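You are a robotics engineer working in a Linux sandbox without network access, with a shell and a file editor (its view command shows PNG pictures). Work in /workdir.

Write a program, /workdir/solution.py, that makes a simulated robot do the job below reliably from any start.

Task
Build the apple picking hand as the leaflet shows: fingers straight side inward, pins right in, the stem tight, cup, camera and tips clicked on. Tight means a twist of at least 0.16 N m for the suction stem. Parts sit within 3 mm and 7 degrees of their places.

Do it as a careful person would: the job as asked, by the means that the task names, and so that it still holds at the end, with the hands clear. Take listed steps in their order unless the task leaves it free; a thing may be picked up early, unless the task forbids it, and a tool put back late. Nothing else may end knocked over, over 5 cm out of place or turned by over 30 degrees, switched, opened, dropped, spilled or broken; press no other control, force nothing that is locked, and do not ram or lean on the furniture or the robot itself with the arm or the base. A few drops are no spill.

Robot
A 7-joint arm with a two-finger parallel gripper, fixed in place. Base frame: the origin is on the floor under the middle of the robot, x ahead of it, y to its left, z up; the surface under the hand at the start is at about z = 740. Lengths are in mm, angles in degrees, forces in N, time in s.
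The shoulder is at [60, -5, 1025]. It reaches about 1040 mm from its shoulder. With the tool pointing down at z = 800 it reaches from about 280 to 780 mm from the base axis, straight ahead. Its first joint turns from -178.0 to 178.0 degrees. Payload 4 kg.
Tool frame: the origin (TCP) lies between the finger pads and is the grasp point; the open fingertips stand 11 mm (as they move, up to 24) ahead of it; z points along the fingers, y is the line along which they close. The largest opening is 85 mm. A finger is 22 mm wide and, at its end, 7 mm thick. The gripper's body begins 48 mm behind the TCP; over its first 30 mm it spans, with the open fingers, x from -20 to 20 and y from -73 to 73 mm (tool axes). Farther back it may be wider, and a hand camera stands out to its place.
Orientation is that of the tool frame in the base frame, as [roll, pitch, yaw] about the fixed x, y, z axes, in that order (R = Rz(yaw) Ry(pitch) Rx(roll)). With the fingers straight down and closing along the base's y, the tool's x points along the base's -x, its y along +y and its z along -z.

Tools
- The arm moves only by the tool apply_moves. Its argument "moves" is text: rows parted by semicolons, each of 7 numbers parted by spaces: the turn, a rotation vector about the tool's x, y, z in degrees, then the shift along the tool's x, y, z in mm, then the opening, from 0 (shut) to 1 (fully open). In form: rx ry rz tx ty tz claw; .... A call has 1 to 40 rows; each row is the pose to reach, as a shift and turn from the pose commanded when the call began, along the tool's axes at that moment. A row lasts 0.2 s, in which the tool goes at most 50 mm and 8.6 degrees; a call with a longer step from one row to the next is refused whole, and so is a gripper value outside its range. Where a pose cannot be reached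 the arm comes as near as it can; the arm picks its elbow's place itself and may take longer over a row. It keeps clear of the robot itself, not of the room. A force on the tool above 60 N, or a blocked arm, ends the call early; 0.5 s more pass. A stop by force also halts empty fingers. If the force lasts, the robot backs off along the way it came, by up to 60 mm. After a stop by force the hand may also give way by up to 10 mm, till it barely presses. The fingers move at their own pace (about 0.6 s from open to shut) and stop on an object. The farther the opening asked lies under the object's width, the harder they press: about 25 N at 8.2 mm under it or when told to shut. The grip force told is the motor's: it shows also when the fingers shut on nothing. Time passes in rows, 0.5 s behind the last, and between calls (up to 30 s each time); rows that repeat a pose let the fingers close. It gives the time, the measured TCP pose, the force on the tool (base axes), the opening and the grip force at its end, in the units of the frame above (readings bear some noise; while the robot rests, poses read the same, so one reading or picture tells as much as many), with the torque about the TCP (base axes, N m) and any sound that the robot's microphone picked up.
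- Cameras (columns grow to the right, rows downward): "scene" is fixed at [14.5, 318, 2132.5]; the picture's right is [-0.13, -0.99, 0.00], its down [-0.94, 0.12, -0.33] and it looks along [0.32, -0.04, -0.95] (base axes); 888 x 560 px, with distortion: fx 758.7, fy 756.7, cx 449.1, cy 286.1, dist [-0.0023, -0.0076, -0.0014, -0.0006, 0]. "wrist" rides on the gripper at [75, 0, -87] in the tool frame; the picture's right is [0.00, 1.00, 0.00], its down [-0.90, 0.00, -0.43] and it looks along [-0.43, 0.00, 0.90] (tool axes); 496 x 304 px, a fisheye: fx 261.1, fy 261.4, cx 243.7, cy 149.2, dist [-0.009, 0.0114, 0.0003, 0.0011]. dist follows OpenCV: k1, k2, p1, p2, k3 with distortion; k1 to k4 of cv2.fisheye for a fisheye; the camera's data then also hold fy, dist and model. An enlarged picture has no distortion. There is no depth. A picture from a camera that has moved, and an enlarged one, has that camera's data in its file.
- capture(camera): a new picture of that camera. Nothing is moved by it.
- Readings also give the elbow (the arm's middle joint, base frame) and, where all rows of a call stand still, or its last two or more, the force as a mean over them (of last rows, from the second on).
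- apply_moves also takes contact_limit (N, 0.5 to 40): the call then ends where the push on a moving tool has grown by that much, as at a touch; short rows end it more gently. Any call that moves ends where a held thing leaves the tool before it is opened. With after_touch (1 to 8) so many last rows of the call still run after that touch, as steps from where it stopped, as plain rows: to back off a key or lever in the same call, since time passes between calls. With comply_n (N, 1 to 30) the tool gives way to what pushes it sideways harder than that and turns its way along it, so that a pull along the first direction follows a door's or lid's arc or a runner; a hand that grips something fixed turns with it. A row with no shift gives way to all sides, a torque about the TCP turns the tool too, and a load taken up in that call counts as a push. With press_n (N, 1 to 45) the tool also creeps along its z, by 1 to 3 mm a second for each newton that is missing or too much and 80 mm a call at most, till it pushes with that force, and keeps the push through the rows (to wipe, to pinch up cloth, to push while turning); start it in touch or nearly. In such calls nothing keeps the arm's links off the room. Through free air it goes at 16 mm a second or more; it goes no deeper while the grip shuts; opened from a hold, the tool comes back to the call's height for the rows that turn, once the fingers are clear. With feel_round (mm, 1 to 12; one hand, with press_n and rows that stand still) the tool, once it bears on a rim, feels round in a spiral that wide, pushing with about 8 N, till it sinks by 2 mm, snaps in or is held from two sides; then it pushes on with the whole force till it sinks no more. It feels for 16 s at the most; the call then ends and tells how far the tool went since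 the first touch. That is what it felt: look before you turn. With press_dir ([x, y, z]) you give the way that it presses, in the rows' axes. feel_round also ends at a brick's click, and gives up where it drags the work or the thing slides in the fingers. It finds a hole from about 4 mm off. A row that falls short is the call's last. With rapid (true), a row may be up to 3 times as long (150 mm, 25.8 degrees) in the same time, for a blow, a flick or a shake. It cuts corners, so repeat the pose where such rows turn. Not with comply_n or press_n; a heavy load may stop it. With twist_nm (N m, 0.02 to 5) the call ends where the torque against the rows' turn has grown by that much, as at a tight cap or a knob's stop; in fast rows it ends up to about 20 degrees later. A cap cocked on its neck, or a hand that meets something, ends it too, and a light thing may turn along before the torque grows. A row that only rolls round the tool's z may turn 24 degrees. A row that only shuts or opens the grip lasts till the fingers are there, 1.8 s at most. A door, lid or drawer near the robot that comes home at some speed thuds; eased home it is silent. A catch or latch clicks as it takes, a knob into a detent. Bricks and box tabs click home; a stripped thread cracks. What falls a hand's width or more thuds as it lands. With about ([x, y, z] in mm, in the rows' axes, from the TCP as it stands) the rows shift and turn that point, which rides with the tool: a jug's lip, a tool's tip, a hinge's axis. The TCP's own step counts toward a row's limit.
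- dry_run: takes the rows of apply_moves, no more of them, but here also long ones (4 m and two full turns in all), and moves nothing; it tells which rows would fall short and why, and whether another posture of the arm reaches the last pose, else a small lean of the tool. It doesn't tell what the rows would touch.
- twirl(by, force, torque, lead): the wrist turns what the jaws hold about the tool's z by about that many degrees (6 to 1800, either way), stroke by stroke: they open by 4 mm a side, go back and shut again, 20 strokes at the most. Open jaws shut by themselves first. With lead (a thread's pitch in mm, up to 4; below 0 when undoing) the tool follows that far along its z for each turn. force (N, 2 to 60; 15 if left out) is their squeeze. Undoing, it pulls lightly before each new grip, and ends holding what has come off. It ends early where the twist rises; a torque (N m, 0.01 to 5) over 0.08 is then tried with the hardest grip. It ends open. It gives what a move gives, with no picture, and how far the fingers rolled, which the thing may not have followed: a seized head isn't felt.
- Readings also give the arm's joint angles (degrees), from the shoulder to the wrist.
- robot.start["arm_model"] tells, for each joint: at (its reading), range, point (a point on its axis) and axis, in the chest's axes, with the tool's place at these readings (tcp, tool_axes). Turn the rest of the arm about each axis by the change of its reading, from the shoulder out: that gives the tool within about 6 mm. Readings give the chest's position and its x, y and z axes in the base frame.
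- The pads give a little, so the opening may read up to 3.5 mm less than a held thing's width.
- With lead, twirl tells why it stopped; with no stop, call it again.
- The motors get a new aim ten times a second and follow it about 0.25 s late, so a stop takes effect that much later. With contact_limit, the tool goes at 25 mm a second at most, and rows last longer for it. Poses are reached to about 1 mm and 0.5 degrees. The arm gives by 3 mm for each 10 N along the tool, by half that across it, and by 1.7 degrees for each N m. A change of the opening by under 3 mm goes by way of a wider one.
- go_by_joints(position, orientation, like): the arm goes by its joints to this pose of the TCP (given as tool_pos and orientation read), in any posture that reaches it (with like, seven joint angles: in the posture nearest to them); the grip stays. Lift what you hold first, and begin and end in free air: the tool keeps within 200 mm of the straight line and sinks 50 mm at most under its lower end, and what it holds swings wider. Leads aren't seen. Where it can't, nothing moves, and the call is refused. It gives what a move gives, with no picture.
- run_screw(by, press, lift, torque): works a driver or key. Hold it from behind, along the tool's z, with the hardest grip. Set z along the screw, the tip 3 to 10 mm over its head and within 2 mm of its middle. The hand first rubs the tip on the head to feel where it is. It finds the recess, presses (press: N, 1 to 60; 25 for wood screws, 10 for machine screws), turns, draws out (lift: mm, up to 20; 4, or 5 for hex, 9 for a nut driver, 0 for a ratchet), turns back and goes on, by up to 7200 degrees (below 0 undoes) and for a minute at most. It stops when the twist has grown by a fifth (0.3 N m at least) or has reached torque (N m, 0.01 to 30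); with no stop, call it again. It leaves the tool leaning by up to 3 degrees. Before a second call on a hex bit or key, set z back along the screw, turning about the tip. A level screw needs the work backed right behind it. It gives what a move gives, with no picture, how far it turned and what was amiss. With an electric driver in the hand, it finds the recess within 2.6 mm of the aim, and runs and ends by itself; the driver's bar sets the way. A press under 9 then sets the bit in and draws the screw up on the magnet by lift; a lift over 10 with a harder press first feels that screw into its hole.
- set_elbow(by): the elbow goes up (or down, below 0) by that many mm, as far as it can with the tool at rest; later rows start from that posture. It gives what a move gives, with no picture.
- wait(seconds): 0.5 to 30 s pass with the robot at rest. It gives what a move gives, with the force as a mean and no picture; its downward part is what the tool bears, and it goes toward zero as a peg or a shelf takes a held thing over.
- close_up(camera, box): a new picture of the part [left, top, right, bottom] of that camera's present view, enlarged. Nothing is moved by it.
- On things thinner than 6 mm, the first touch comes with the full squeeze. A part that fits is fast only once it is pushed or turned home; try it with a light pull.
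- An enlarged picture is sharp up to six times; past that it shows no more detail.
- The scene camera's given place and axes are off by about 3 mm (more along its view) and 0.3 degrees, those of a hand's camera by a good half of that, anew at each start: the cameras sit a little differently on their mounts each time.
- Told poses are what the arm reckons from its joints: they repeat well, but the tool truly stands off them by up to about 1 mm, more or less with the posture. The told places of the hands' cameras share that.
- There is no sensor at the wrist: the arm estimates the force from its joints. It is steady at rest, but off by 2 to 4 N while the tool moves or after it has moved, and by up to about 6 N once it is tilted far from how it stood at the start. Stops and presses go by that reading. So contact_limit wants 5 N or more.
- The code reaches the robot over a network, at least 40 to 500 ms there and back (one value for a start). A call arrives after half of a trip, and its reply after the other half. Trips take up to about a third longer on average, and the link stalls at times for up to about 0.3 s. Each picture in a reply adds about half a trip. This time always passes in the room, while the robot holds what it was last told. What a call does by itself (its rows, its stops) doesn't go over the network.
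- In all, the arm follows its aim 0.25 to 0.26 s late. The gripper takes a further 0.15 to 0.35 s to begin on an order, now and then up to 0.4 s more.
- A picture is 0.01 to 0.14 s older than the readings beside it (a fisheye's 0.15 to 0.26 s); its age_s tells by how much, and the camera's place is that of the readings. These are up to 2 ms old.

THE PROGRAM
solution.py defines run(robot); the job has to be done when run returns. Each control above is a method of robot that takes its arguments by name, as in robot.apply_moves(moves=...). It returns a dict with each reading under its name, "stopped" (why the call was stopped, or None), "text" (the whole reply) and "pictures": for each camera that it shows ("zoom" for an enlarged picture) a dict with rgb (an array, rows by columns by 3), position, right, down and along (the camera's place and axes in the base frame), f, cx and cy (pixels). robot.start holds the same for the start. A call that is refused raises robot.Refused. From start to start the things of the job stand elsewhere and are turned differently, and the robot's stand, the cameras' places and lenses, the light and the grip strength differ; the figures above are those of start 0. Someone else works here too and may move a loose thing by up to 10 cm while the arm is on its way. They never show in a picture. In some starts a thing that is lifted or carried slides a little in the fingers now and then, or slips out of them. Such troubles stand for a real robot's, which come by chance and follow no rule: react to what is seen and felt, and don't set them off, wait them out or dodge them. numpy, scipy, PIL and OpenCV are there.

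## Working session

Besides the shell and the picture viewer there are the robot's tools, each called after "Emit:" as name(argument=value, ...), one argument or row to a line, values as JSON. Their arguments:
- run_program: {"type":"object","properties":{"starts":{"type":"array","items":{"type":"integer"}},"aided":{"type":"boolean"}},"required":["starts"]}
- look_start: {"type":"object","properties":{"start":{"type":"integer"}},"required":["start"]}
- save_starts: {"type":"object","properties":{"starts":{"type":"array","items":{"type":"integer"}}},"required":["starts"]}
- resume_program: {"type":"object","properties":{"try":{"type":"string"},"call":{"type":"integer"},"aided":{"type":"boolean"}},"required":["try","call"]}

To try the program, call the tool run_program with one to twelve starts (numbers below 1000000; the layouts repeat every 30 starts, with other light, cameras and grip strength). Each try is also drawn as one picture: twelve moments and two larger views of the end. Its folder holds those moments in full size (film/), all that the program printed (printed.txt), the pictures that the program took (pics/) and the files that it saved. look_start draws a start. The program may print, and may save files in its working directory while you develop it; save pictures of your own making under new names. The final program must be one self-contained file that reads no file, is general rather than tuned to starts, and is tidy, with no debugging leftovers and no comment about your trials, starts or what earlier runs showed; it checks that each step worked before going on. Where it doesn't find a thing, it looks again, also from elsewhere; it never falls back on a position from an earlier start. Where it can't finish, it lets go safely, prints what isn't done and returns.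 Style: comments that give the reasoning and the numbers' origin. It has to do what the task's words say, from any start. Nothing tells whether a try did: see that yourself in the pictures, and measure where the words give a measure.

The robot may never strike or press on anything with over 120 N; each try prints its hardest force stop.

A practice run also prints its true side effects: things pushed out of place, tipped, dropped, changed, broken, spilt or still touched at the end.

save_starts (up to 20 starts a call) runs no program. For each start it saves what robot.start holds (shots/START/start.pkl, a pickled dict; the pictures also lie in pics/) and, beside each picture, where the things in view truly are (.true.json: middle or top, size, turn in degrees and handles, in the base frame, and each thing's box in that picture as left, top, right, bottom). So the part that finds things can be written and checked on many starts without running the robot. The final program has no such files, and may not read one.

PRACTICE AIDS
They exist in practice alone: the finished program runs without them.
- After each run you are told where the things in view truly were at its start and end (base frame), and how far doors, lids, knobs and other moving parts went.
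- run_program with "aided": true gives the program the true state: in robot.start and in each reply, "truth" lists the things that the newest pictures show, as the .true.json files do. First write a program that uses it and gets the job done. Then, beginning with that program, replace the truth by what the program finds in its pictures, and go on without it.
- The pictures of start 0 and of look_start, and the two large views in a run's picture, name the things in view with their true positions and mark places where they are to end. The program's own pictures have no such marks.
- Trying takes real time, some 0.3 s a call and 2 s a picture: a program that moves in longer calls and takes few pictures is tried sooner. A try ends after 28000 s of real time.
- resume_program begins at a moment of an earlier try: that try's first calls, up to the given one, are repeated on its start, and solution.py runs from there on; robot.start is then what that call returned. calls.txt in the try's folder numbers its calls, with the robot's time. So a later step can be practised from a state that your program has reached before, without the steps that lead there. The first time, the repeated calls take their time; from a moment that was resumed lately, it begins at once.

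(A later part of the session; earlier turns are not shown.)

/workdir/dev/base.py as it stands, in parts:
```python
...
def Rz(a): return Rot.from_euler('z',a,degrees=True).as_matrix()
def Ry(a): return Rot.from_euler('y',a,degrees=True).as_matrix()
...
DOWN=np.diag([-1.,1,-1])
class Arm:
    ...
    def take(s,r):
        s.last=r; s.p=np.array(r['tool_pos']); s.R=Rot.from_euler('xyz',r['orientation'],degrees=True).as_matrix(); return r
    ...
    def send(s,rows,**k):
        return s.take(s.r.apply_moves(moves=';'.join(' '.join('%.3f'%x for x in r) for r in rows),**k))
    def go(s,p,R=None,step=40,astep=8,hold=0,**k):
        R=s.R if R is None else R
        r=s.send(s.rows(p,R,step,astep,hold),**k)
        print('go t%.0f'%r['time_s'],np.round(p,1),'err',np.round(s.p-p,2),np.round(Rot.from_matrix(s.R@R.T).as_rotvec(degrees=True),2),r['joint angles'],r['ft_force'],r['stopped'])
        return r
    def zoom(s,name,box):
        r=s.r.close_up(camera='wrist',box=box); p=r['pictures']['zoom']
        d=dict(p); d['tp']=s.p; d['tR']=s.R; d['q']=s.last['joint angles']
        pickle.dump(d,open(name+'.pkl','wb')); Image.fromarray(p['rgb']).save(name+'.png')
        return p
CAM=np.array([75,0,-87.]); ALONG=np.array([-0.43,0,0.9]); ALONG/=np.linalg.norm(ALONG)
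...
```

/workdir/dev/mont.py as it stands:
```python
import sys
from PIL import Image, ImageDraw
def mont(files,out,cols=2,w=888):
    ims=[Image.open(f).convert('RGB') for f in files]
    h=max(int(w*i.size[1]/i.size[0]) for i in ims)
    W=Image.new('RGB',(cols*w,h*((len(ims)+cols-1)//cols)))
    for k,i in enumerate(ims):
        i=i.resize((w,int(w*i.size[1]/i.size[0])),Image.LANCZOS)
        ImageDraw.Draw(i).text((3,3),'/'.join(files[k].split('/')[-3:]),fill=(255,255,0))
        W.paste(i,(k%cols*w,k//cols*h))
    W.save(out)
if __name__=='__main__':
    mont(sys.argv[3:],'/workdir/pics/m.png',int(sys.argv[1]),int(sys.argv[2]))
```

View /workdir/pics/m.png

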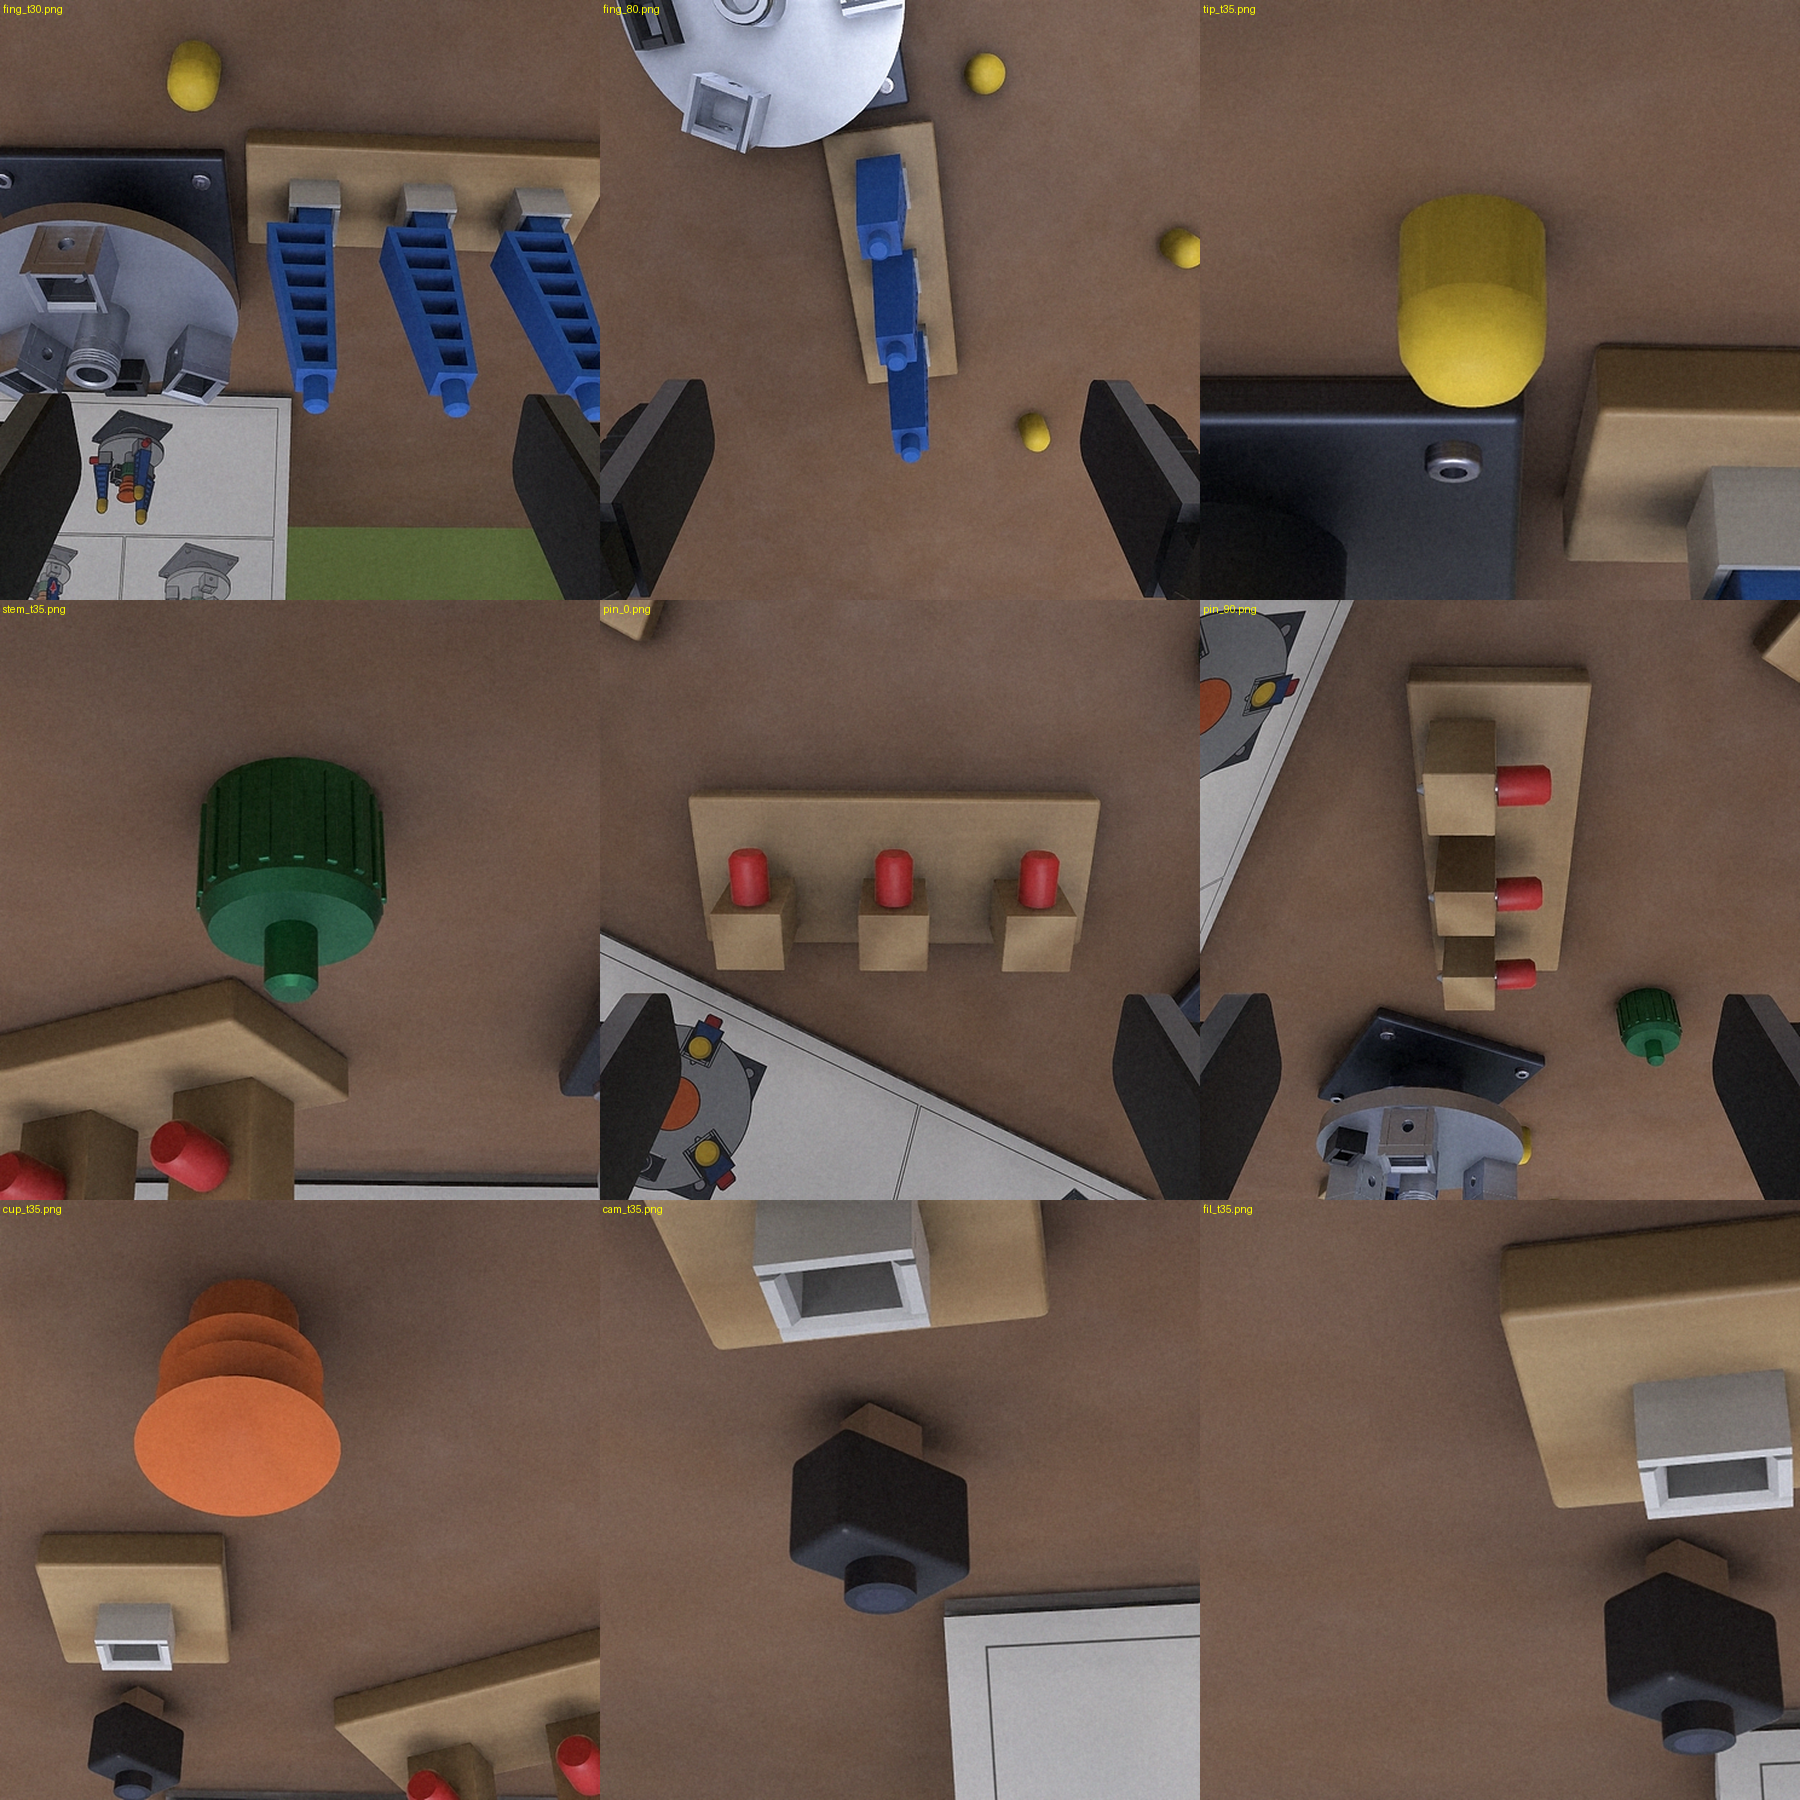

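```bash
cd /workdir; python3 - <<'E'
import pickle,json,numpy as np
for i in range(15):
    s=pickle.load(open(f'shots/{i}/start.pkl','rb'))
    m=s['arm_model']; P=np.array(m['point'])
    t=json.load(open(f'shots/{i}/pics/000_scene.true.json'))['things']
    d={}
    for x in t: d.setdefault(x['name'].split()[-1][:3],[]).append(int(np.hypot(x['centre'][0]-P[0,0],x['centre'][1]-P[0,1])))
    print(i,m['point'][0],m['point'][1],np.round(np.linalg.norm(np.diff(np.r_[P,[m['tcp']]],axis=0),axis=1)),d)
print(m['range'],s.keys())
E
cd runs/003_start0; ls film; python3 ../../dev/mont.py 2 888 film/04* film/08* ../../shots/1/pics/000_scene.png ../../shots/7/pics/000_scene.png
```

```text
0 [60.0, 0.0, -128.4] [60.1, -5.4, 0.0] [129. 211. 210. 208. 106. 168. 142.] {'fin': [677, 639, 604], 'pin': [550, 562, 579], 'fil': [441], 'tip': [532, 553, 706], 'ste': [454], 'cup': [392], 'mod': [555], 'hol': [490, 558]}
1 [60.0, 0.0, -128.4] [57.5, -4.8, 0.0] [129. 211. 210. 209. 106. 167. 142.] {'fin': [834, 789, 744], 'pin': [655, 650, 648], 'fil': [532], 'tip': [544, 456, 698], 'ste': [438], 'cup': [502], 'mod': [714]}
2 [60.0, 0.0, -128.4] [61.1, -5.3, 0.0] [129. 210. 211. 209. 106. 167. 142.] {'fin': [754, 719, 687], 'pin': [587, 575, 568], 'fil': [658], 'tip': [493, 497, 740], 'ste': [483], 'cup': [316], 'mod': [408], 'hol': [553, 571]}
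3 [60.0, 0.0, -128.4] [60.0, -5.4, 0.0] [129. 211. 210. 209. 106. 167. 142.] {'fin': [715, 673, 632], 'pin': [538, 537, 540], 'fil': [572], 'tip': [448, 460, 520], 'ste': [410], 'cup': [391], 'mod': [625], 'hol': [504, 532]}
4 [60.0, 0.0, -128.4] [63.2, -4.3, 0.0] [129. 211. 210. 208. 106. 168. 142.] {'fin': [751, 728, 710], 'pin': [667, 642, 619], 'fil': [535], 'tip': [624, 625, 712], 'ste': [482], 'cup': [404], 'mod': [707]}
5 [60.0, 0.0, -128.4] [62.9, -4.5, 0.0] [129. 210. 211. 209. 106. 167. 142.] {'fin': [673, 659, 648], 'pin': [539, 563, 591], 'fil': [409], 'tip': [459, 524, 555], 'ste': [303], 'cup': [393], 'mod': [390], 'hol': [661]}
6 [60.0, 0.0, -128.4] [65.0, -1.9, 0.0] [129. 210. 211. 209. 106. 168. 142.] {'fin': [722, 681, 642], 'pin': [508, 534, 563], 'fil': [405], 'tip': [458, 581, 617], 'ste': [355], 'cup': [296], 'mod': [577]}
7 [60.0, 0.0, -128.4] [63.3, -4.3, 0.0] [129. 211. 210. 209. 106. 168. 142.] {'fin': [699, 706, 715], 'pin': [642, 658, 676], 'fil': [601], 'tip': [556, 463, 534], 'ste': [678], 'cup': [567], 'mod': [490]}
8 [60.0, 0.0, -128.4] [55.4, -2.7, 0.0] [129. 210. 210. 208. 106. 168. 142.] {'fin': [775, 762, 754], 'pin': [699, 697, 698], 'fil': [557], 'tip': [534, 567, 700], 'ste': [649], 'cup': [411], 'mod': [518], 'hol': [617]}
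9 [60.0, 0.0, -128.4] [64.5, -2.9, 0.0] [129. 211. 210. 208. 106. 168. 142.] {'fin': [801, 767, 736], 'pin': [642, 634, 629], 'fil': [552], 'tip': [567, 671, 657], 'ste': [491], 'cup': [502], 'mod': [716]}
10 [60.0, 0.0, -128.4] [61.1, -5.3, 0.0] [129. 210. 210. 209. 106. 167. 142.] {'fin': [674, 657, 644], 'pin': [680, 703, 727], 'fil': [595], 'tip': [558, 492, 547], 'ste': [470], 'cup': [624], 'mod': [548], 'hol': [698, 684]}
11 [60.0, 0.0, -128.4] [64.0, 3.5, 0.0] [129. 211. 210. 209. 106. 167. 142.] {'fin': [751, 730, 712], 'pin': [587, 582, 581], 'fil': [602], 'tip': [513, 658, 486], 'ste': [418], 'cup': [471], 'mod': [429], 'hol': [577, 553], 'lea': [775]}
12 [60.0, 0.0, -128.4] [57.1, -4.5, 0.0] [129. 210. 210. 209. 106. 167. 142.] {'fin': [754, 732, 714], 'pin': [595, 597, 604], 'fil': [553], 'tip': [464, 635, 539], 'ste': [478], 'cup': [354], 'mod': [621], 'hol': [592]}
13 [60.0, 0.0, -128.4] [56.1, -3.7, 0.0] [129. 210. 211. 209. 106. 168. 142.] {'fin': [707, 706, 710], 'pin': [641, 641, 644], 'fil': [584], 'tip': [549, 436, 468], 'ste': [390], 'cup': [487], 'mod': [594], 'hol': [636, 614]}
14 [60.0, 0.0, -128.4] [59.9, -5.4, 0.0] [129. 210. 210. 209. 106. 168. 142.] {'fin': [758, 726, 695], 'pin': [535, 554, 578], 'fil': [633], 'tip': [425, 467, 479], 'ste': [421], 'cup': [438], 'mod': [645], 'hol': [583, 550]}
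[[-175.0, 175.0], [-126.0, 126.0], [-175.0, 175.0], [2.0, 145.0], [-175.0, 175.0], [-117.0, 117.0], [-175.0, 175.0]] dict_keys(['stopped', 'text', 'time_s', 'tool_pos', 'orientation', 'ft_force', 'moment', 'grip_width', 'finger_force', 'joint angles', 'elbow', 'chest position', 'chest axes', 'pictures', 'arm_model'])
00_0s.png
01_6s.png
02_11s.png
03_19s.png
04_24s.png
05_30s.png
06_37s.png
07_42s.png
08_50s.png
09_56s.png
10_63s.png
11_63s.png
```

View /workdir/pics/m.png

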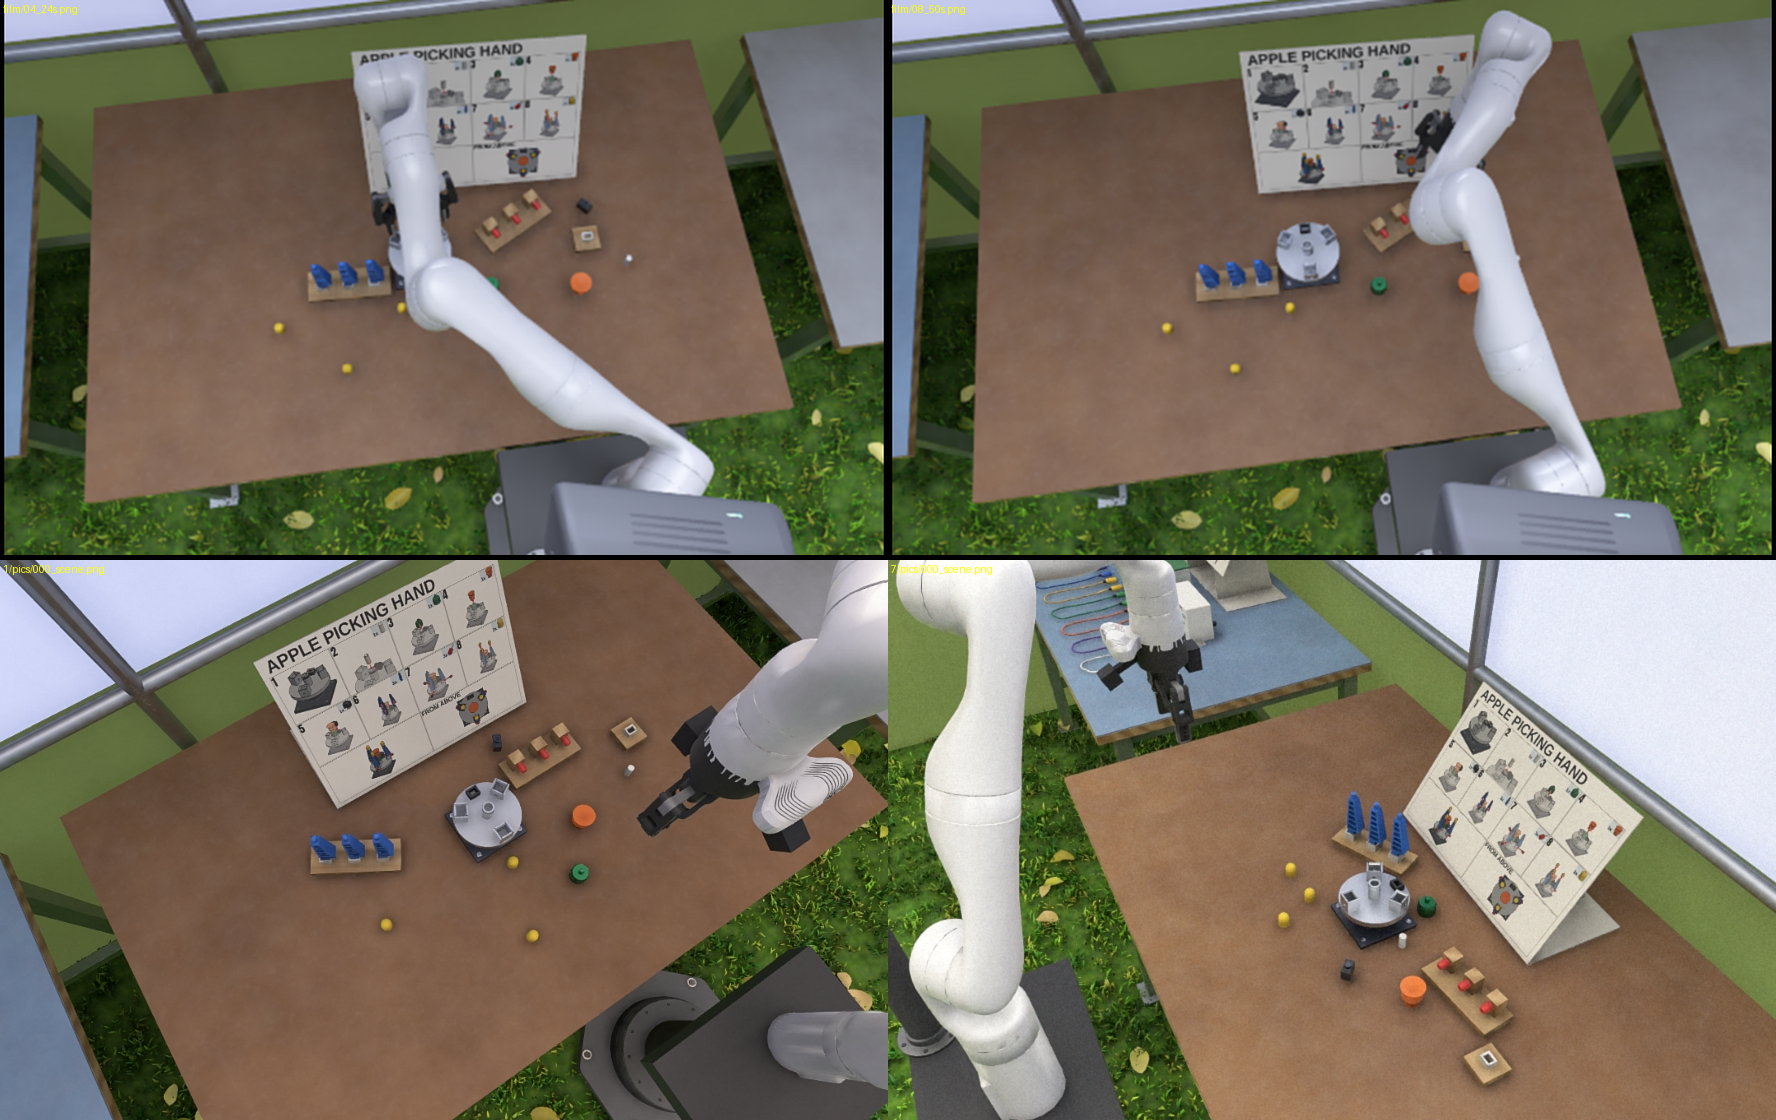

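```bash
cd /workdir; cat >> dev/base.py <<'E'
S=np.array([60,0,1024.7]);L1,L2,L3=420.8,314.4,309.5
def ik(p,R,sw=0):
    W=np.array(p)-L3*R[:,2]-S; d=np.linalg.norm(W); u=W/d
    d=min(d,L1+L2-0.5)
    up=np.array([0,0,1.])-u[2]*u; up/=np.linalg.norm(up)
    up=Rot.from_rotvec(u*np.radians(sw)).apply(up)
    a=(L1**2-L2**2+d*d)/(2*d); E=u*a+up*np.sqrt(L1**2-a*a)
    q1=np.degrees(np.arctan2(E[1],E[0])); q2=np.degrees(np.arccos(E[2]/L1))
    A=Rz(q1)@Ry(q2); f=A.T@(u*d-E)/L2
    q3=-np.degrees(np.arctan2(f[1],f[0])); q4=np.degrees(np.arccos(f[2]))
    B=(A@Rz(-q3)@Ry(q4)).T@R@Rz(180)
    a,b,c=Rot.from_matrix(B).as_euler('ZYZ',degrees=True)
    return [q1,q2,q3,q4,-a,b,-c]
def jgo(a,p,R):
    for sw in (0,20,-20,35,-35,50,-50):
        q=ik(p,R,sw)
        if abs(q[6])<165: break
    try:
        r=a.take(a.r.go_by_joints(position=[float(x) for x in p],orientation=[float(x) for x in Rot.from_matrix(R).as_euler('xyz',degrees=True)],like=[float(x) for x in q]))
    except a.r.Refused as e:
        print('refused',p,e); return False
    print('jgo t%.0f'%r['time_s'],np.round(p,1),'err',np.round(a.p-p,2),np.round(Rot.from_matrix(a.R@R.T).as_rotvec(degrees=True),2),np.round(q),r['joint angles'],r['stopped'])
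    return True
def view(a,name,T,yaw,tilt,dist,half=60):
    R=Rz(yaw)@Ry(-tilt)@DOWN
    p=np.array(T)-R@(CAM+ALONG*dist)
    hi=p.copy(); hi[2]=max(p[2],930)
    if a.p[2]<925: a.go([a.p[0],a.p[1],930])
    if not jgo(a,hi,R): return
    a.go(p,R,hold=2)
    a.zoom(name,[244-half,149-half,244+half,149+half])
E
cat dev/base.py > solution.py; cat >> solution.py <<'E'
def szoom(a,name,P,half):
    c=a.r.start['pictures']['scene']; d=np.array(P)-c['position']
    u=c['cx']+c['f']*(d@c['right'])/(d@c['along']); v=c['cy']+c['f']*(d@c['down'])/(d@c['along'])
    p=a.r.close_up(camera='scene',box=[u-half*1.58,v-half,u+half*1.58,v+half])['pictures']['zoom']
    d=dict(p); d['tp']=a.p; d['tR']=a.R; d['w']=a.last['grip_width']
    pickle.dump(d,open(name+'.pkl','wb')); Image.fromarray(p['rgb']).save(name+'.png')
def run(robot):
    a=Arm(robot)
    R=Rz(90)@DOWN; p=np.array([500,200,950.])
    jgo(a,p,R)
    for k in range(3):
        a.send([np.r_[np.zeros(6),1]]); print('zero',a.p,a.last['orientation'])
    for k in range(4): a.go(p,R)
    for k in range(4):
        a.send([np.r_[0,0,0,0.3,0,0,1]]); print('0.3x',a.p,a.last['orientation'])
    for k in range(4):
        a.send([np.r_[0,0,0,-0.3,0,0,1]]); print('-0.3x',a.p,a.last['orientation'])
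    for k in range(4):
        a.send([np.r_[0,0,0,0,0,10,1]]); print('10z',a.p,a.last['orientation'])
    a.take(robot.wait(seconds=2)); print('wait',a.p,a.last['orientation'])
    for k in range(4):
        a.send([np.r_[0,0,0,0,0,-10,1]]); print('-10z',a.p,a.last['orientation'])
    P=[548,305,795]
    for yaw in (0,90,180,270):
        view(a,f'palmA{yaw}',P,yaw,0,200,95)
    for yaw in (45,135,225,315):
        view(a,f'palmB{yaw}',P,yaw,0,290,65)
    view(a,'palmT0',P,0,30,230,80)
    view(a,'palmT60',P,60,35,230,80)
    view(a,'sockT',[548-45,305,800],0,40,190,35)
    view(a,'neckT',[548,305,805],60,40,200,30)
    view(a,'camsock',[548+45,305,795],90,-15,200,30)
    view(a,'socktop',[548-45,305,805],90,-22,200,30)
    view(a,'fingT0',[517,448,805],-2,45,240,70)
    view(a,'fingT45',[517,448,805],45,20,240,70)
    view(a,'fing180',[517,448,805],200,0,240,90)
    view(a,'fing270',[517,448,805],290,0,240,90)
    view(a,'pin0',[610,120,774],29,0,190,45)
    view(a,'pin90',[610,120,774],119,10,190,45)
    view(a,'pinH',[606,118,764],70,0,230,100)
    view(a,'camT',[615,-27,757],-49,45,200,35)
    view(a,'camT2',[615,-27,757],41,45,200,35)
    view(a,'filT',[492,-91,753],60,40,200,30)
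    view(a,'cupT',[452,13,759],90,50,200,45)
    view(a,'stemT',[476,182,758],100,50,200,40)
    view(a,'tipT',[349,472,752],100,50,200,30)
    a.go([a.p[0],a.p[1],960])
    c=robot.start['pictures']['scene']
    p=np.array([400,450,1100.]); los=p-np.array([0,80,0])-c['position']; los/=np.linalg.norm(los)
    z=np.array([0,1.,0]); z-=los*(z@los); z/=np.linalg.norm(z)
    for nm,x in (('front',los),('side',np.cross(los,z))):
        R=np.c_[x,np.cross(z,x),z]
        jgo(a,p,R)
        for w in ((1,0.5,0.15) if nm=='front' else (0.15,)):
            a.claw=w; a.go(p,R,hold=6)
            szoom(a,f'g{nm}{w}',p-z*80,85)
E
```

```text
(no output)
```

Emit:
run_program(
  starts=[0],
)

```text
start 0: the program ran to its end; ended at 304 s after 137 calls; force stops 0; side effects: none; picture: runs/004_start0/film.png
truly, at the start (base frame, mm): picker finger middle [519.0, 498.0, 805.0], turned -92.0 degrees; locking pin middle [586.0, 164.0, 774.0], turned -61.0 degrees; picker finger middle [517.0, 448.0, 805.0], turned -92.0 degrees; locking pin middle [610.0, 120.0, 774.0], turned -61.0 degrees; picker finger middle [515.0, 398.0, 805.0], turned -92.0 degrees; locking pin middle [634.0, 76.0, 774.0], turned -61.0 degrees; air filter middle [492.0, -91.0, 753.0], turned -81.0 degrees; finger tip middle [455.0, 357.0, 752.0], turned 74.0 degrees; finger tip middle [349.0, 472.0, 752.0], turned 50.0 degrees; finger tip middle [444.0, 593.0, 752.0], turned 154.0 degrees; suction stem middle [476.0, 182.0, 758.0], turned 55.0 degrees; suction cup middle [452.0, 13.0, 759.0], turned 34.0 degrees; camera module middle [615.0, -27.0, 757.0], turned 41.0 degrees; camera holder middle [550.0, -20.0, 752.0], turned -90.0 degrees; pin holder middle [606.0, 118.0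, 762.0], turned -61.0 degrees
truly, at the end (base frame, mm): picker finger middle [519.0, 498.0, 805.0], turned -92.0 degrees; locking pin middle [586.0, 164.0, 774.0], turned -61.0 degrees; picker finger middle [517.0, 448.0, 805.0], turned -92.0 degrees; locking pin middle [610.0, 120.0, 774.0], turned -61.0 degrees; picker finger middle [515.0, 398.0, 805.0], turned -92.0 degrees; locking pin middle [634.0, 76.0, 774.0], turned -61.0 degrees; finger tip middle [455.0, 357.0, 752.0], turned 74.0 degrees; finger tip middle [349.0, 472.0, 752.0], turned 50.0 degrees; finger tip middle [444.0, 593.0, 752.0], turned 154.0 degrees; suction stem middle [476.0, 182.0, 758.0], turned 55.0 degrees; camera module middle [615.0, -27.0, 757.0], turned 41.0 degrees; finger holder middle [518.0, 454.0, 754.0], turned -92.0 degrees
, -47.7] None
go t265 [ 457.7 -150.5  817.4] err [ 1.04 -0.03 -0.38] [-0.11 -0.2   0.21] [-47.6, 43.5, -0.5, 108.0, -48.8, 54.2, -34.0] [-0.9, 0.0, -2.3] None
go t267 [ 458.7 -150.5  930. ] err [-0.3  1.   0.6] [-0.21  0.03 -0.16] [-45.5, 30.4, 2.4, 103.9, -42.9, 67.0, -47.1] [-0.2, -0.2, -1.8] None
jgo t268 [452.  -65.8 930. ] err [-0.1   0.71  0.4 ] [-0.1   0.06 -0.02] [-38.  40.  -0.  94. -38.  84. -35.] [-37.9, 39.7, -0.3, 94.4, -37.3, 83.5, -35.0] None
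go t270 [452.  -65.8 810.5] err [ 0.   -0.69 -0.08] [ 0.    0.06 -0.12] [-38.2, 52.7, -0.4, 96.5, -39.3, 71.6, -25.5] [0.0, 0.1, -2.0] None
go t272 [452.  -66.5 930. ] err [ 0.2  0.2 -0.2] [-0.2  -0.06 -0.08] [-37.7, 39.8, 0.2, 94.3, -37.6, 83.6, -34.8] [-0.4, -1.2, -2.8] None
jgo t274 [489.7 104.4 930. ] err [ 0.52 -0.09 -0.4 ] [-0.02  0.13 -0.15] [-15.  39.  -0.  96. -45.  77. -41.] [-15.5, 39.3, 0.0, 95.7, -45.1, 77.3, -41.1] None
go t276 [489.7 104.4 809.5] err [-0.38  0.21  0.12] [ 0.03 -0.19  0.07] [-16.3, 52.3, -1.2, 98.3, -48.3, 65.9, -29.2] [0.3, -0.8, -2.0] None
go t278 [489.3 104.6 930. ] err [-0.3 -0.7  0.6] [-0.19 -0.1  -0.08] [-15.6, 38.8, -0.2, 96.2, -45.1, 76.8, -40.8] [-0.3, 0.5, -3.2] None
jgo t280 [362.7 394.4 930. ] err [-0.38 -0.39  0.2 ] [ 0.1   0.02 -0.1 ] [ 25.  29.  -0. 117. -76.  50. -44.] [24.4, 29.4, -0.6, 117.4, -75.8, 49.6, -43.9] None
go t282 [362.7 394.4 803.5] err [ 0.22  0.21 -0.18] [-0.13  0.17  0.03] [22.5, 47.7, -3.4, 119.4, -92.9, 45.5, -17.0] [-0.6, -0.3, -2.3] None
go t284 [362.9 394.6 960. ] err [-0.9 -0.1  0.4] [-0.09 -0.08  0.02] [24.0, 25.6, -1.4, 115.4, -70.7, 50.7, -51.6] [-0.5, -0.9, -2.4] None
jgo t288 [ 400.  450. 1100.] err [-0.3 -0.2 -0.3] [-0.12  0.13 -0.11] [  22.   35.    0.  120. -110.   83.   -3.] [20.9, 34.6, -1.6, 120.4, -110.2, 82.6, -2.7] None
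go t290 [ 400.  450. 1100.] err [0.5 0.8 0.7] [-0.09  0.13 -0.2 ] [21.0, 34.5, -1.6, 120.2, -110.2, 82.4, -3.0] [1.7, -0.8, -4.4] None
go t293 [ 400.  450. 1100.] err [ 0.  -0.9 -0.2] [ 0.26 -0.53  0.35] [20.7, 35.0, -1.6, 119.9, -109.6, 83.2, -2.2] [1.5, -1.7, -3.0] None
go t295 [ 400.  450. 1100.] err [-0.1  0.4  0.1] [-0.15  0.33 -0.11] [20.9, 34.5, -1.7, 120.3, -110.2, 82.4, -3.0] [2.5, -1.8, -3.8] None
jgo t301 [ 400.  450. 1100.] err [ 0.2 -0.1  0.1] [-0.19  0.07  0.03] [  22.   35.    0.  120. -110.   83.   87.] [22.0, 34.5, -0.1, 120.2, -110.1, 83.3, 86.8] None
go t304 [ 400.  450. 1100.] err [-0.7 -0.2 -0.1] [ 0.37 -0.03  0.04] [21.9, 34.9, -0.3, 120.4, -110.5, 83.8, 87.5] [1.9, -2.6, -3.5] None
```

```bash
cd /workdir/runs/004_start0; head -42 printed.txt | cut -c1-200; grep refused printed.txt; python3 ../../dev/mont.py 2 800 gfront1.png gfront0.5.png gfront0.15.png gside0.15.png
```

```text
jgo t3 [500. 200. 950.] err [ 0.1  0.4 -0.2] [-0.   0.1  0. ] [  24.   28.   -0.   87.    0.   64. -114.] [25.4, 28.4, 1.7, 87.2, -0.9, 64.5, -113.5] None
zero [500.3 200.  949.9] [179.9, 0.0, -90.1]
zero [500.3 200.  949.8] [179.9, 0.0, -90.1]
zero [500.3 200.  949.8] [179.9, 0.0, -90.1]
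go t6 [500. 200. 950.] err [ 0.3  0.  -0.2] [ 0.   0.1 -0.1] [25.3, 28.4, 1.7, 87.2, -1.0, 64.6, -113.5] [0.5, -0.4, -0.5] None
go t7 [500. 200. 950.] err [-0.9  0.   0.9] [ 0.  -0.3  0.3] [25.5, 28.0, 1.7, 87.7, -0.7, 64.1, -113.4] [-0.5, -0.5, 0.0] None
go t8 [500. 200. 950.] err [ 0.8 -0.5 -0.8] [ 0.   0.3 -0.3] [25.2, 28.6, 1.7, 86.9, -1.1, 64.8, -113.5] [-0.7, -0.8, 0.1] None
go t9 [500. 200. 950.] err [-0.5  0.3  0.8] [ 0.   0.1 -0.1] [25.4, 28.2, 1.7, 87.3, -1.0, 64.6, -113.5] [-0.6, -0.2, -1.3] None
0.3x [499.6 200.2 950.5] [179.9, 0.0, -90.1]
0.3x [499.6 200.2 950.6] [179.9, 0.0, -90.1]
0.3x [499.6 200.2 950.6] [179.9, 0.0, -90.1]
0.3x [499.4 198.8 950.6] [179.9, 0.0, -90.1]
-0.3x [499.4 199.  950.7] [179.9, 0.0, -90.1]
-0.3x [499.6 200.2 950.6] [179.9, 0.0, -90.1]
-0.3x [499.6 200.1 950.6] [179.9, 0.0, -90.1]
-0.3x [499.6 200.1 950.6] [179.9, 0.0, -90.1]
10z [499.8 199.7 940.1] [-179.8, -0.1, -89.6]
10z [499.  200.5 930.7] [-179.9, -0.1, -89.7]
10z [499.4 200.6 920.3] [-179.9, -0.1, -89.7]
10z [499.4 200.5 910.2] [-179.9, -0.1, -89.7]
wait [499.4 200.5 910.3] [-179.9, 0.0, -89.7]
-10z [499.2 200.5 920.5] [-179.8, 0.0, -89.7]
-10z [499.2 200.4 930.3] [-179.8, 0.0, -89.7]
-10z [499.2 200.4 940.2] [-179.8, 0.0, -89.7]
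-10z [499.4 200.5 949.9] [-179.8, -0.1, -89.8]
jgo t40 [536.8 305.  930. ] err [-0.08 -0.1  -0.2 ] [-0.1 -0.1 -0.2] [ 33.  40.   0.  70.  -0.  70. 147.] [32.9, 39.9, 0.8, 70.1, -0.4, 69.9, 147.6] None
go t42 [536.8 305.  888.5] err [-0.28  0.6   0.04] [-0.2  0.1  0.4] [32.6, 42.5, 0.1, 73.5, 0.1, 64.2, 147.8] [0.3, 0.6, -0.6] None
go t43 [536.5 305.6 930. ] err [ 0.1 -0.6 -0.3] [ 0.  -0.1 -0.1] [32.3, 40.1, -0.5, 69.9, 0.5, 70.1, 147.5] [-0.4, 0.3, -1.8] None
jgo t58 [548.  293.8 930. ] err [-0.1   0.12 -0.1 ] [ 0.2 -0.1 -0.1] [  31.   41.    0.   69.   -0.   70. -121.] [32.3, 40.3, 2.8, 69.4, -2.1, 70.2, -119.6] None
go t59 [548.  293.8 888.5] err [ 0.1  -0.28 -0.26] [-0.3  0.1 -0.1] [31.8, 42.9, 1.6, 72.5, -1.0, 64.8, -120.3] [0.6, 0.3, 0.2] None
go t60 [548.1 293.5 930. ] err [-0.4 -0.3  0.8] [-0.  -0.1  0. ] [32.0, 40.5, 1.9, 68.9, -1.1, 70.8, -120.2] [-0.5, 0.2, -1.4] None
jgo t66 [559.2 305.  930. ] err [0.38 0.   0.  ] [-0.3  0.  -0.3] [ 31.  43.  -0.  65.   0.  72. -31.] [31.1, 42.8, -0.6, 64.6, 0.7, 72.7, -32.0] None
go t67 [559.2 305.  888.5] err [-0.62 -0.2   0.24] [0.1 0.  0.1] [30.9, 44.8, -0.8, 68.8, 0.6, 66.4, -31.6] [-0.7, 0.8, -0.7] None
go t69 [558.6 304.8 930. ] err [-0.4  0.9 -0.3] [ 0.  -0.1 -0.1] [31.0, 42.6, -0.8, 65.1, 0.5, 72.2, -31.7] [-1.7, 0.4, -1.3] None
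jgo t74 [548.  316.2 930. ] err [ 0.3   0.18 -0.1 ] [-0.  -0.1 -0.2] [33. 42. -0. 66. -0. 72. 57.] [32.3, 42.2, -1.2, 65.8, 1.0, 71.9, 56.3] None
go t76 [548.  316.2 888.5] err [-0.4  -0.42  0.44] [0.1 0.3 0.3] [31.8, 44.4, -1.7, 69.4, 1.1, 66.3, 56.8] [-0.6, 0.9, 0.2] None
go t77 [547.6 315.8 930. ] err [-0.5  0.   0. ] [ 0.  -0.1 -0. ] [31.7, 42.2, -2.0, 65.8, 1.2, 72.1, 56.7] [-0.3, 1.1, -1.1] None
jgo t88 [512.6 269.6 969.7] err [ 0.17  0.17 -0.07] [0.07 0.07 0.2 ] [  49.   36.   32.   75.  -19.   74. -151.] [49.5, 35.1, 33.6, 76.3, -19.5, 74.2, -150.3] None
go t90 [512.6 269.6 969.7] err [ 0.17  0.17 -0.07] [ 0.07  0.07 -0.3 ] [49.5, 35.2, 33.7, 76.3, -19.5, 74.3, -150.8] [-0.7, 0.6, -0.1] None
jgo t95 [583.4 269.6 969.7] err [ 0.03 -0.23  0.03] [ 0.21 -0.07 -0.2 ] [ 27.  42.  -0.  59.   0.  79. -72.] [27.6, 41.6, 1.1, 59.5, -0.9, 78.8, -71.7] None
go t96 [583.4 269.6 969.7] err [-0.07 -0.13  0.13] [-0.28 -0.    0.3 ] [27.8, 41.8, 1.2, 59.0, -0.5, 79.3, -71.5] [-1.0, -0.1, -1.1] None
jgo t102 [583.4 340.4 969.7] err [0.43 0.43 0.83] [ 0.14 -0.14 -0.2 ] [33. 48. -0. 48.  0. 85. 12.] [33.0, 47.6, 0.3, 47.6, -0.3, 84.6, 12.1] None
```

View /workdir/pics/m.png

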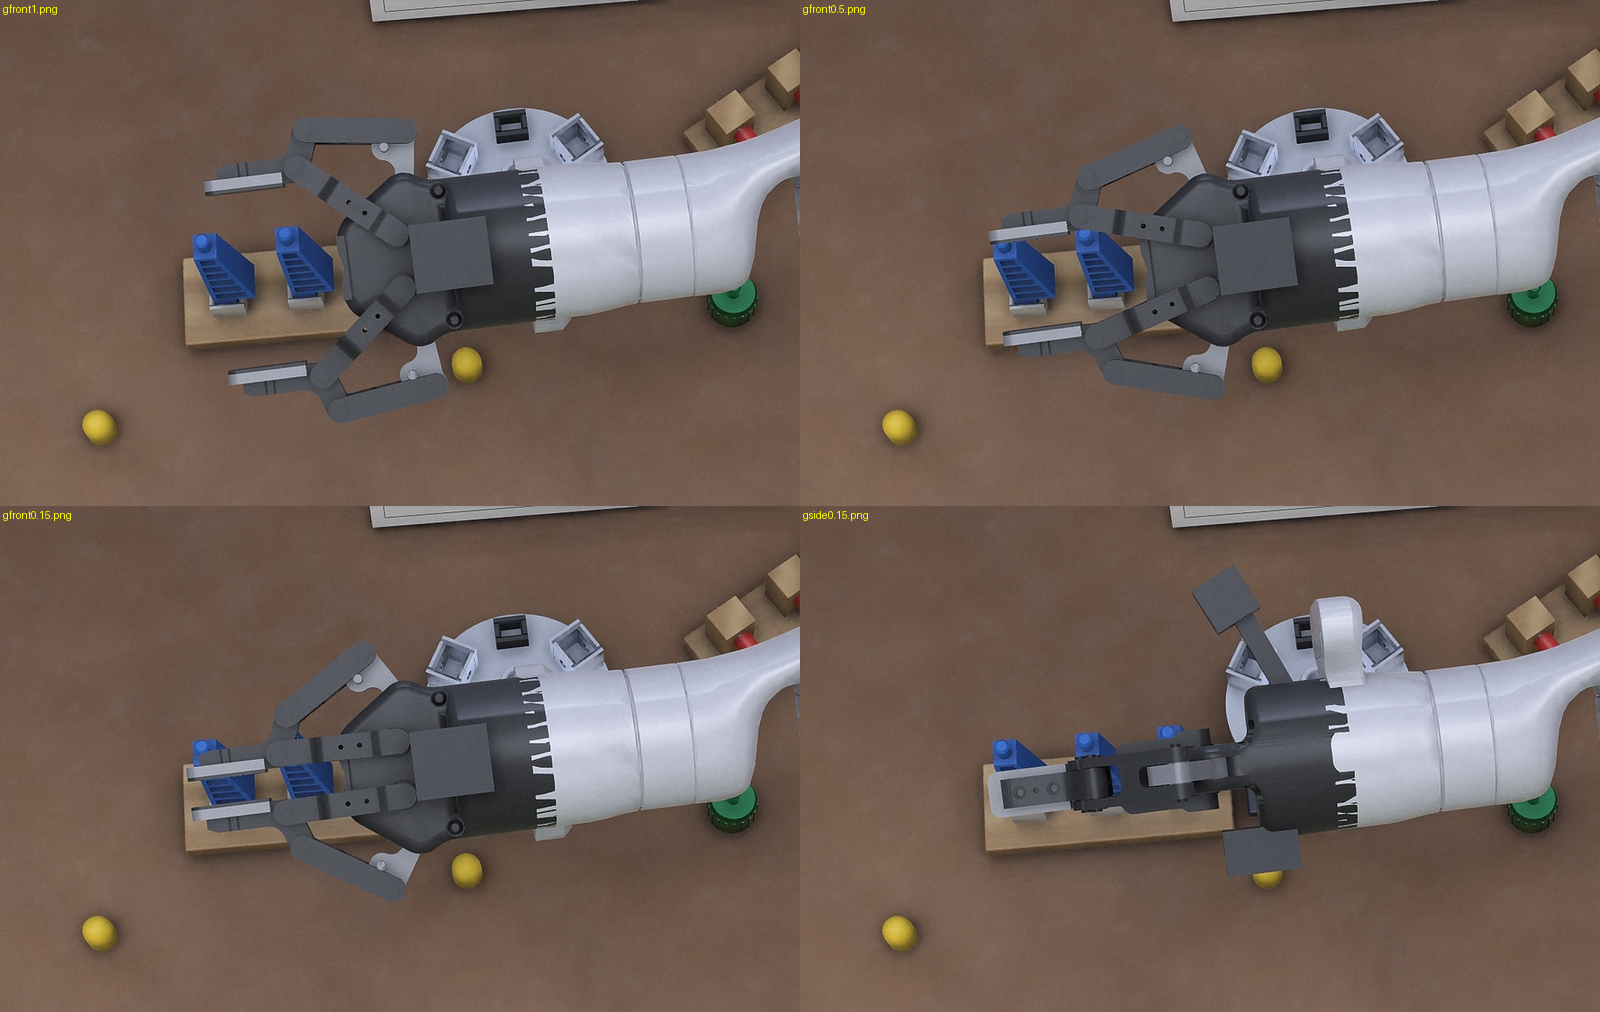

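```bash
cd /workdir; cat > dev/rect.py <<'E'
import numpy as np,cv2,pickle
def proj(c,P):
    d=np.asarray(P)-c['position']; z=d@c['along']
    return np.stack([c['cx']+c['f']*(d@c['right'])/z,c['cy']+c['f']*(d@c['down'])/z],-1)
def rect(c,O,U,V,ur,vr,s,grid=10):
    u=np.arange(ur[0],ur[1],1/s); v=np.arange(vr[1],vr[0],-1/s)
    uu,vv=np.meshgrid(u,v)
    m=proj(c,np.array(O)+uu[...,None]*np.array(U)+vv[...,None]*np.array(V)).astype(np.float32)
    im=cv2.remap(c['rgb'],m[...,0],m[...,1],cv2.INTER_CUBIC)
    im=(255*(im/255.)**0.7).astype(np.uint8)
    o=im.copy()
    for g in np.arange(np.ceil(ur[0]/grid)*grid,ur[1],grid):
        x=int(round((g-ur[0])*s)); cv2.line(o,(x,0),(x,9999),(0,255,255),1)
    for g in np.arange(np.ceil(vr[0]/grid)*grid,vr[1],grid):
        y=int(round((vr[1]-g)*s)); cv2.line(o,(0,y),(9999,y),(0,255,255),1)
    im=cv2.addWeighted(im,.72,o,.28,0)
    for g in np.arange(np.ceil(ur[0]/grid)*grid,ur[1],grid):
        cv2.putText(im,'%d'%g,(int((g-ur[0])*s)-8,10),0,.35,(255,255,0))
    for g in np.arange(np.ceil(vr[0]/grid)*grid,vr[1],grid):
        cv2.putText(im,'%d'%g,(0,int((vr[1]-g)*s)+4),0,.35,(255,255,0))
    return im
def save(ims,cols,fn='/workdir/pics/m.png'):
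    h=max(i.shape[0] for i in ims); w=max(i.shape[1] for i in ims)
    W=np.zeros((h*((len(ims)+cols-1)//cols),w*cols,3),np.uint8)
    for k,i in enumerate(ims): W[k//cols*h:k//cols*h+i.shape[0],k%cols*w:k%cols*w+i.shape[1]]=i
    cv2.imwrite(fn,W[...,::-1])
E
cd dev; python3 - <<'E'
from rect import *
ims=[]
for n in ['gfront1','gfront0.5','gfront0.15','gside0.15']:
    c=pickle.load(open(f'../runs/004_start0/{n}.pkl','rb')); R=c['tR']; print(c['w'])
    ims.append(rect(c,c['tp'],R[:,2],R[:,1 if 'front' in n else 0],(-180,35),(-80,80) if 'front' in n else (-65,100),3.6))
save(ims,2)
E
```

```text
85.2
42.4
12.4
12.4
```

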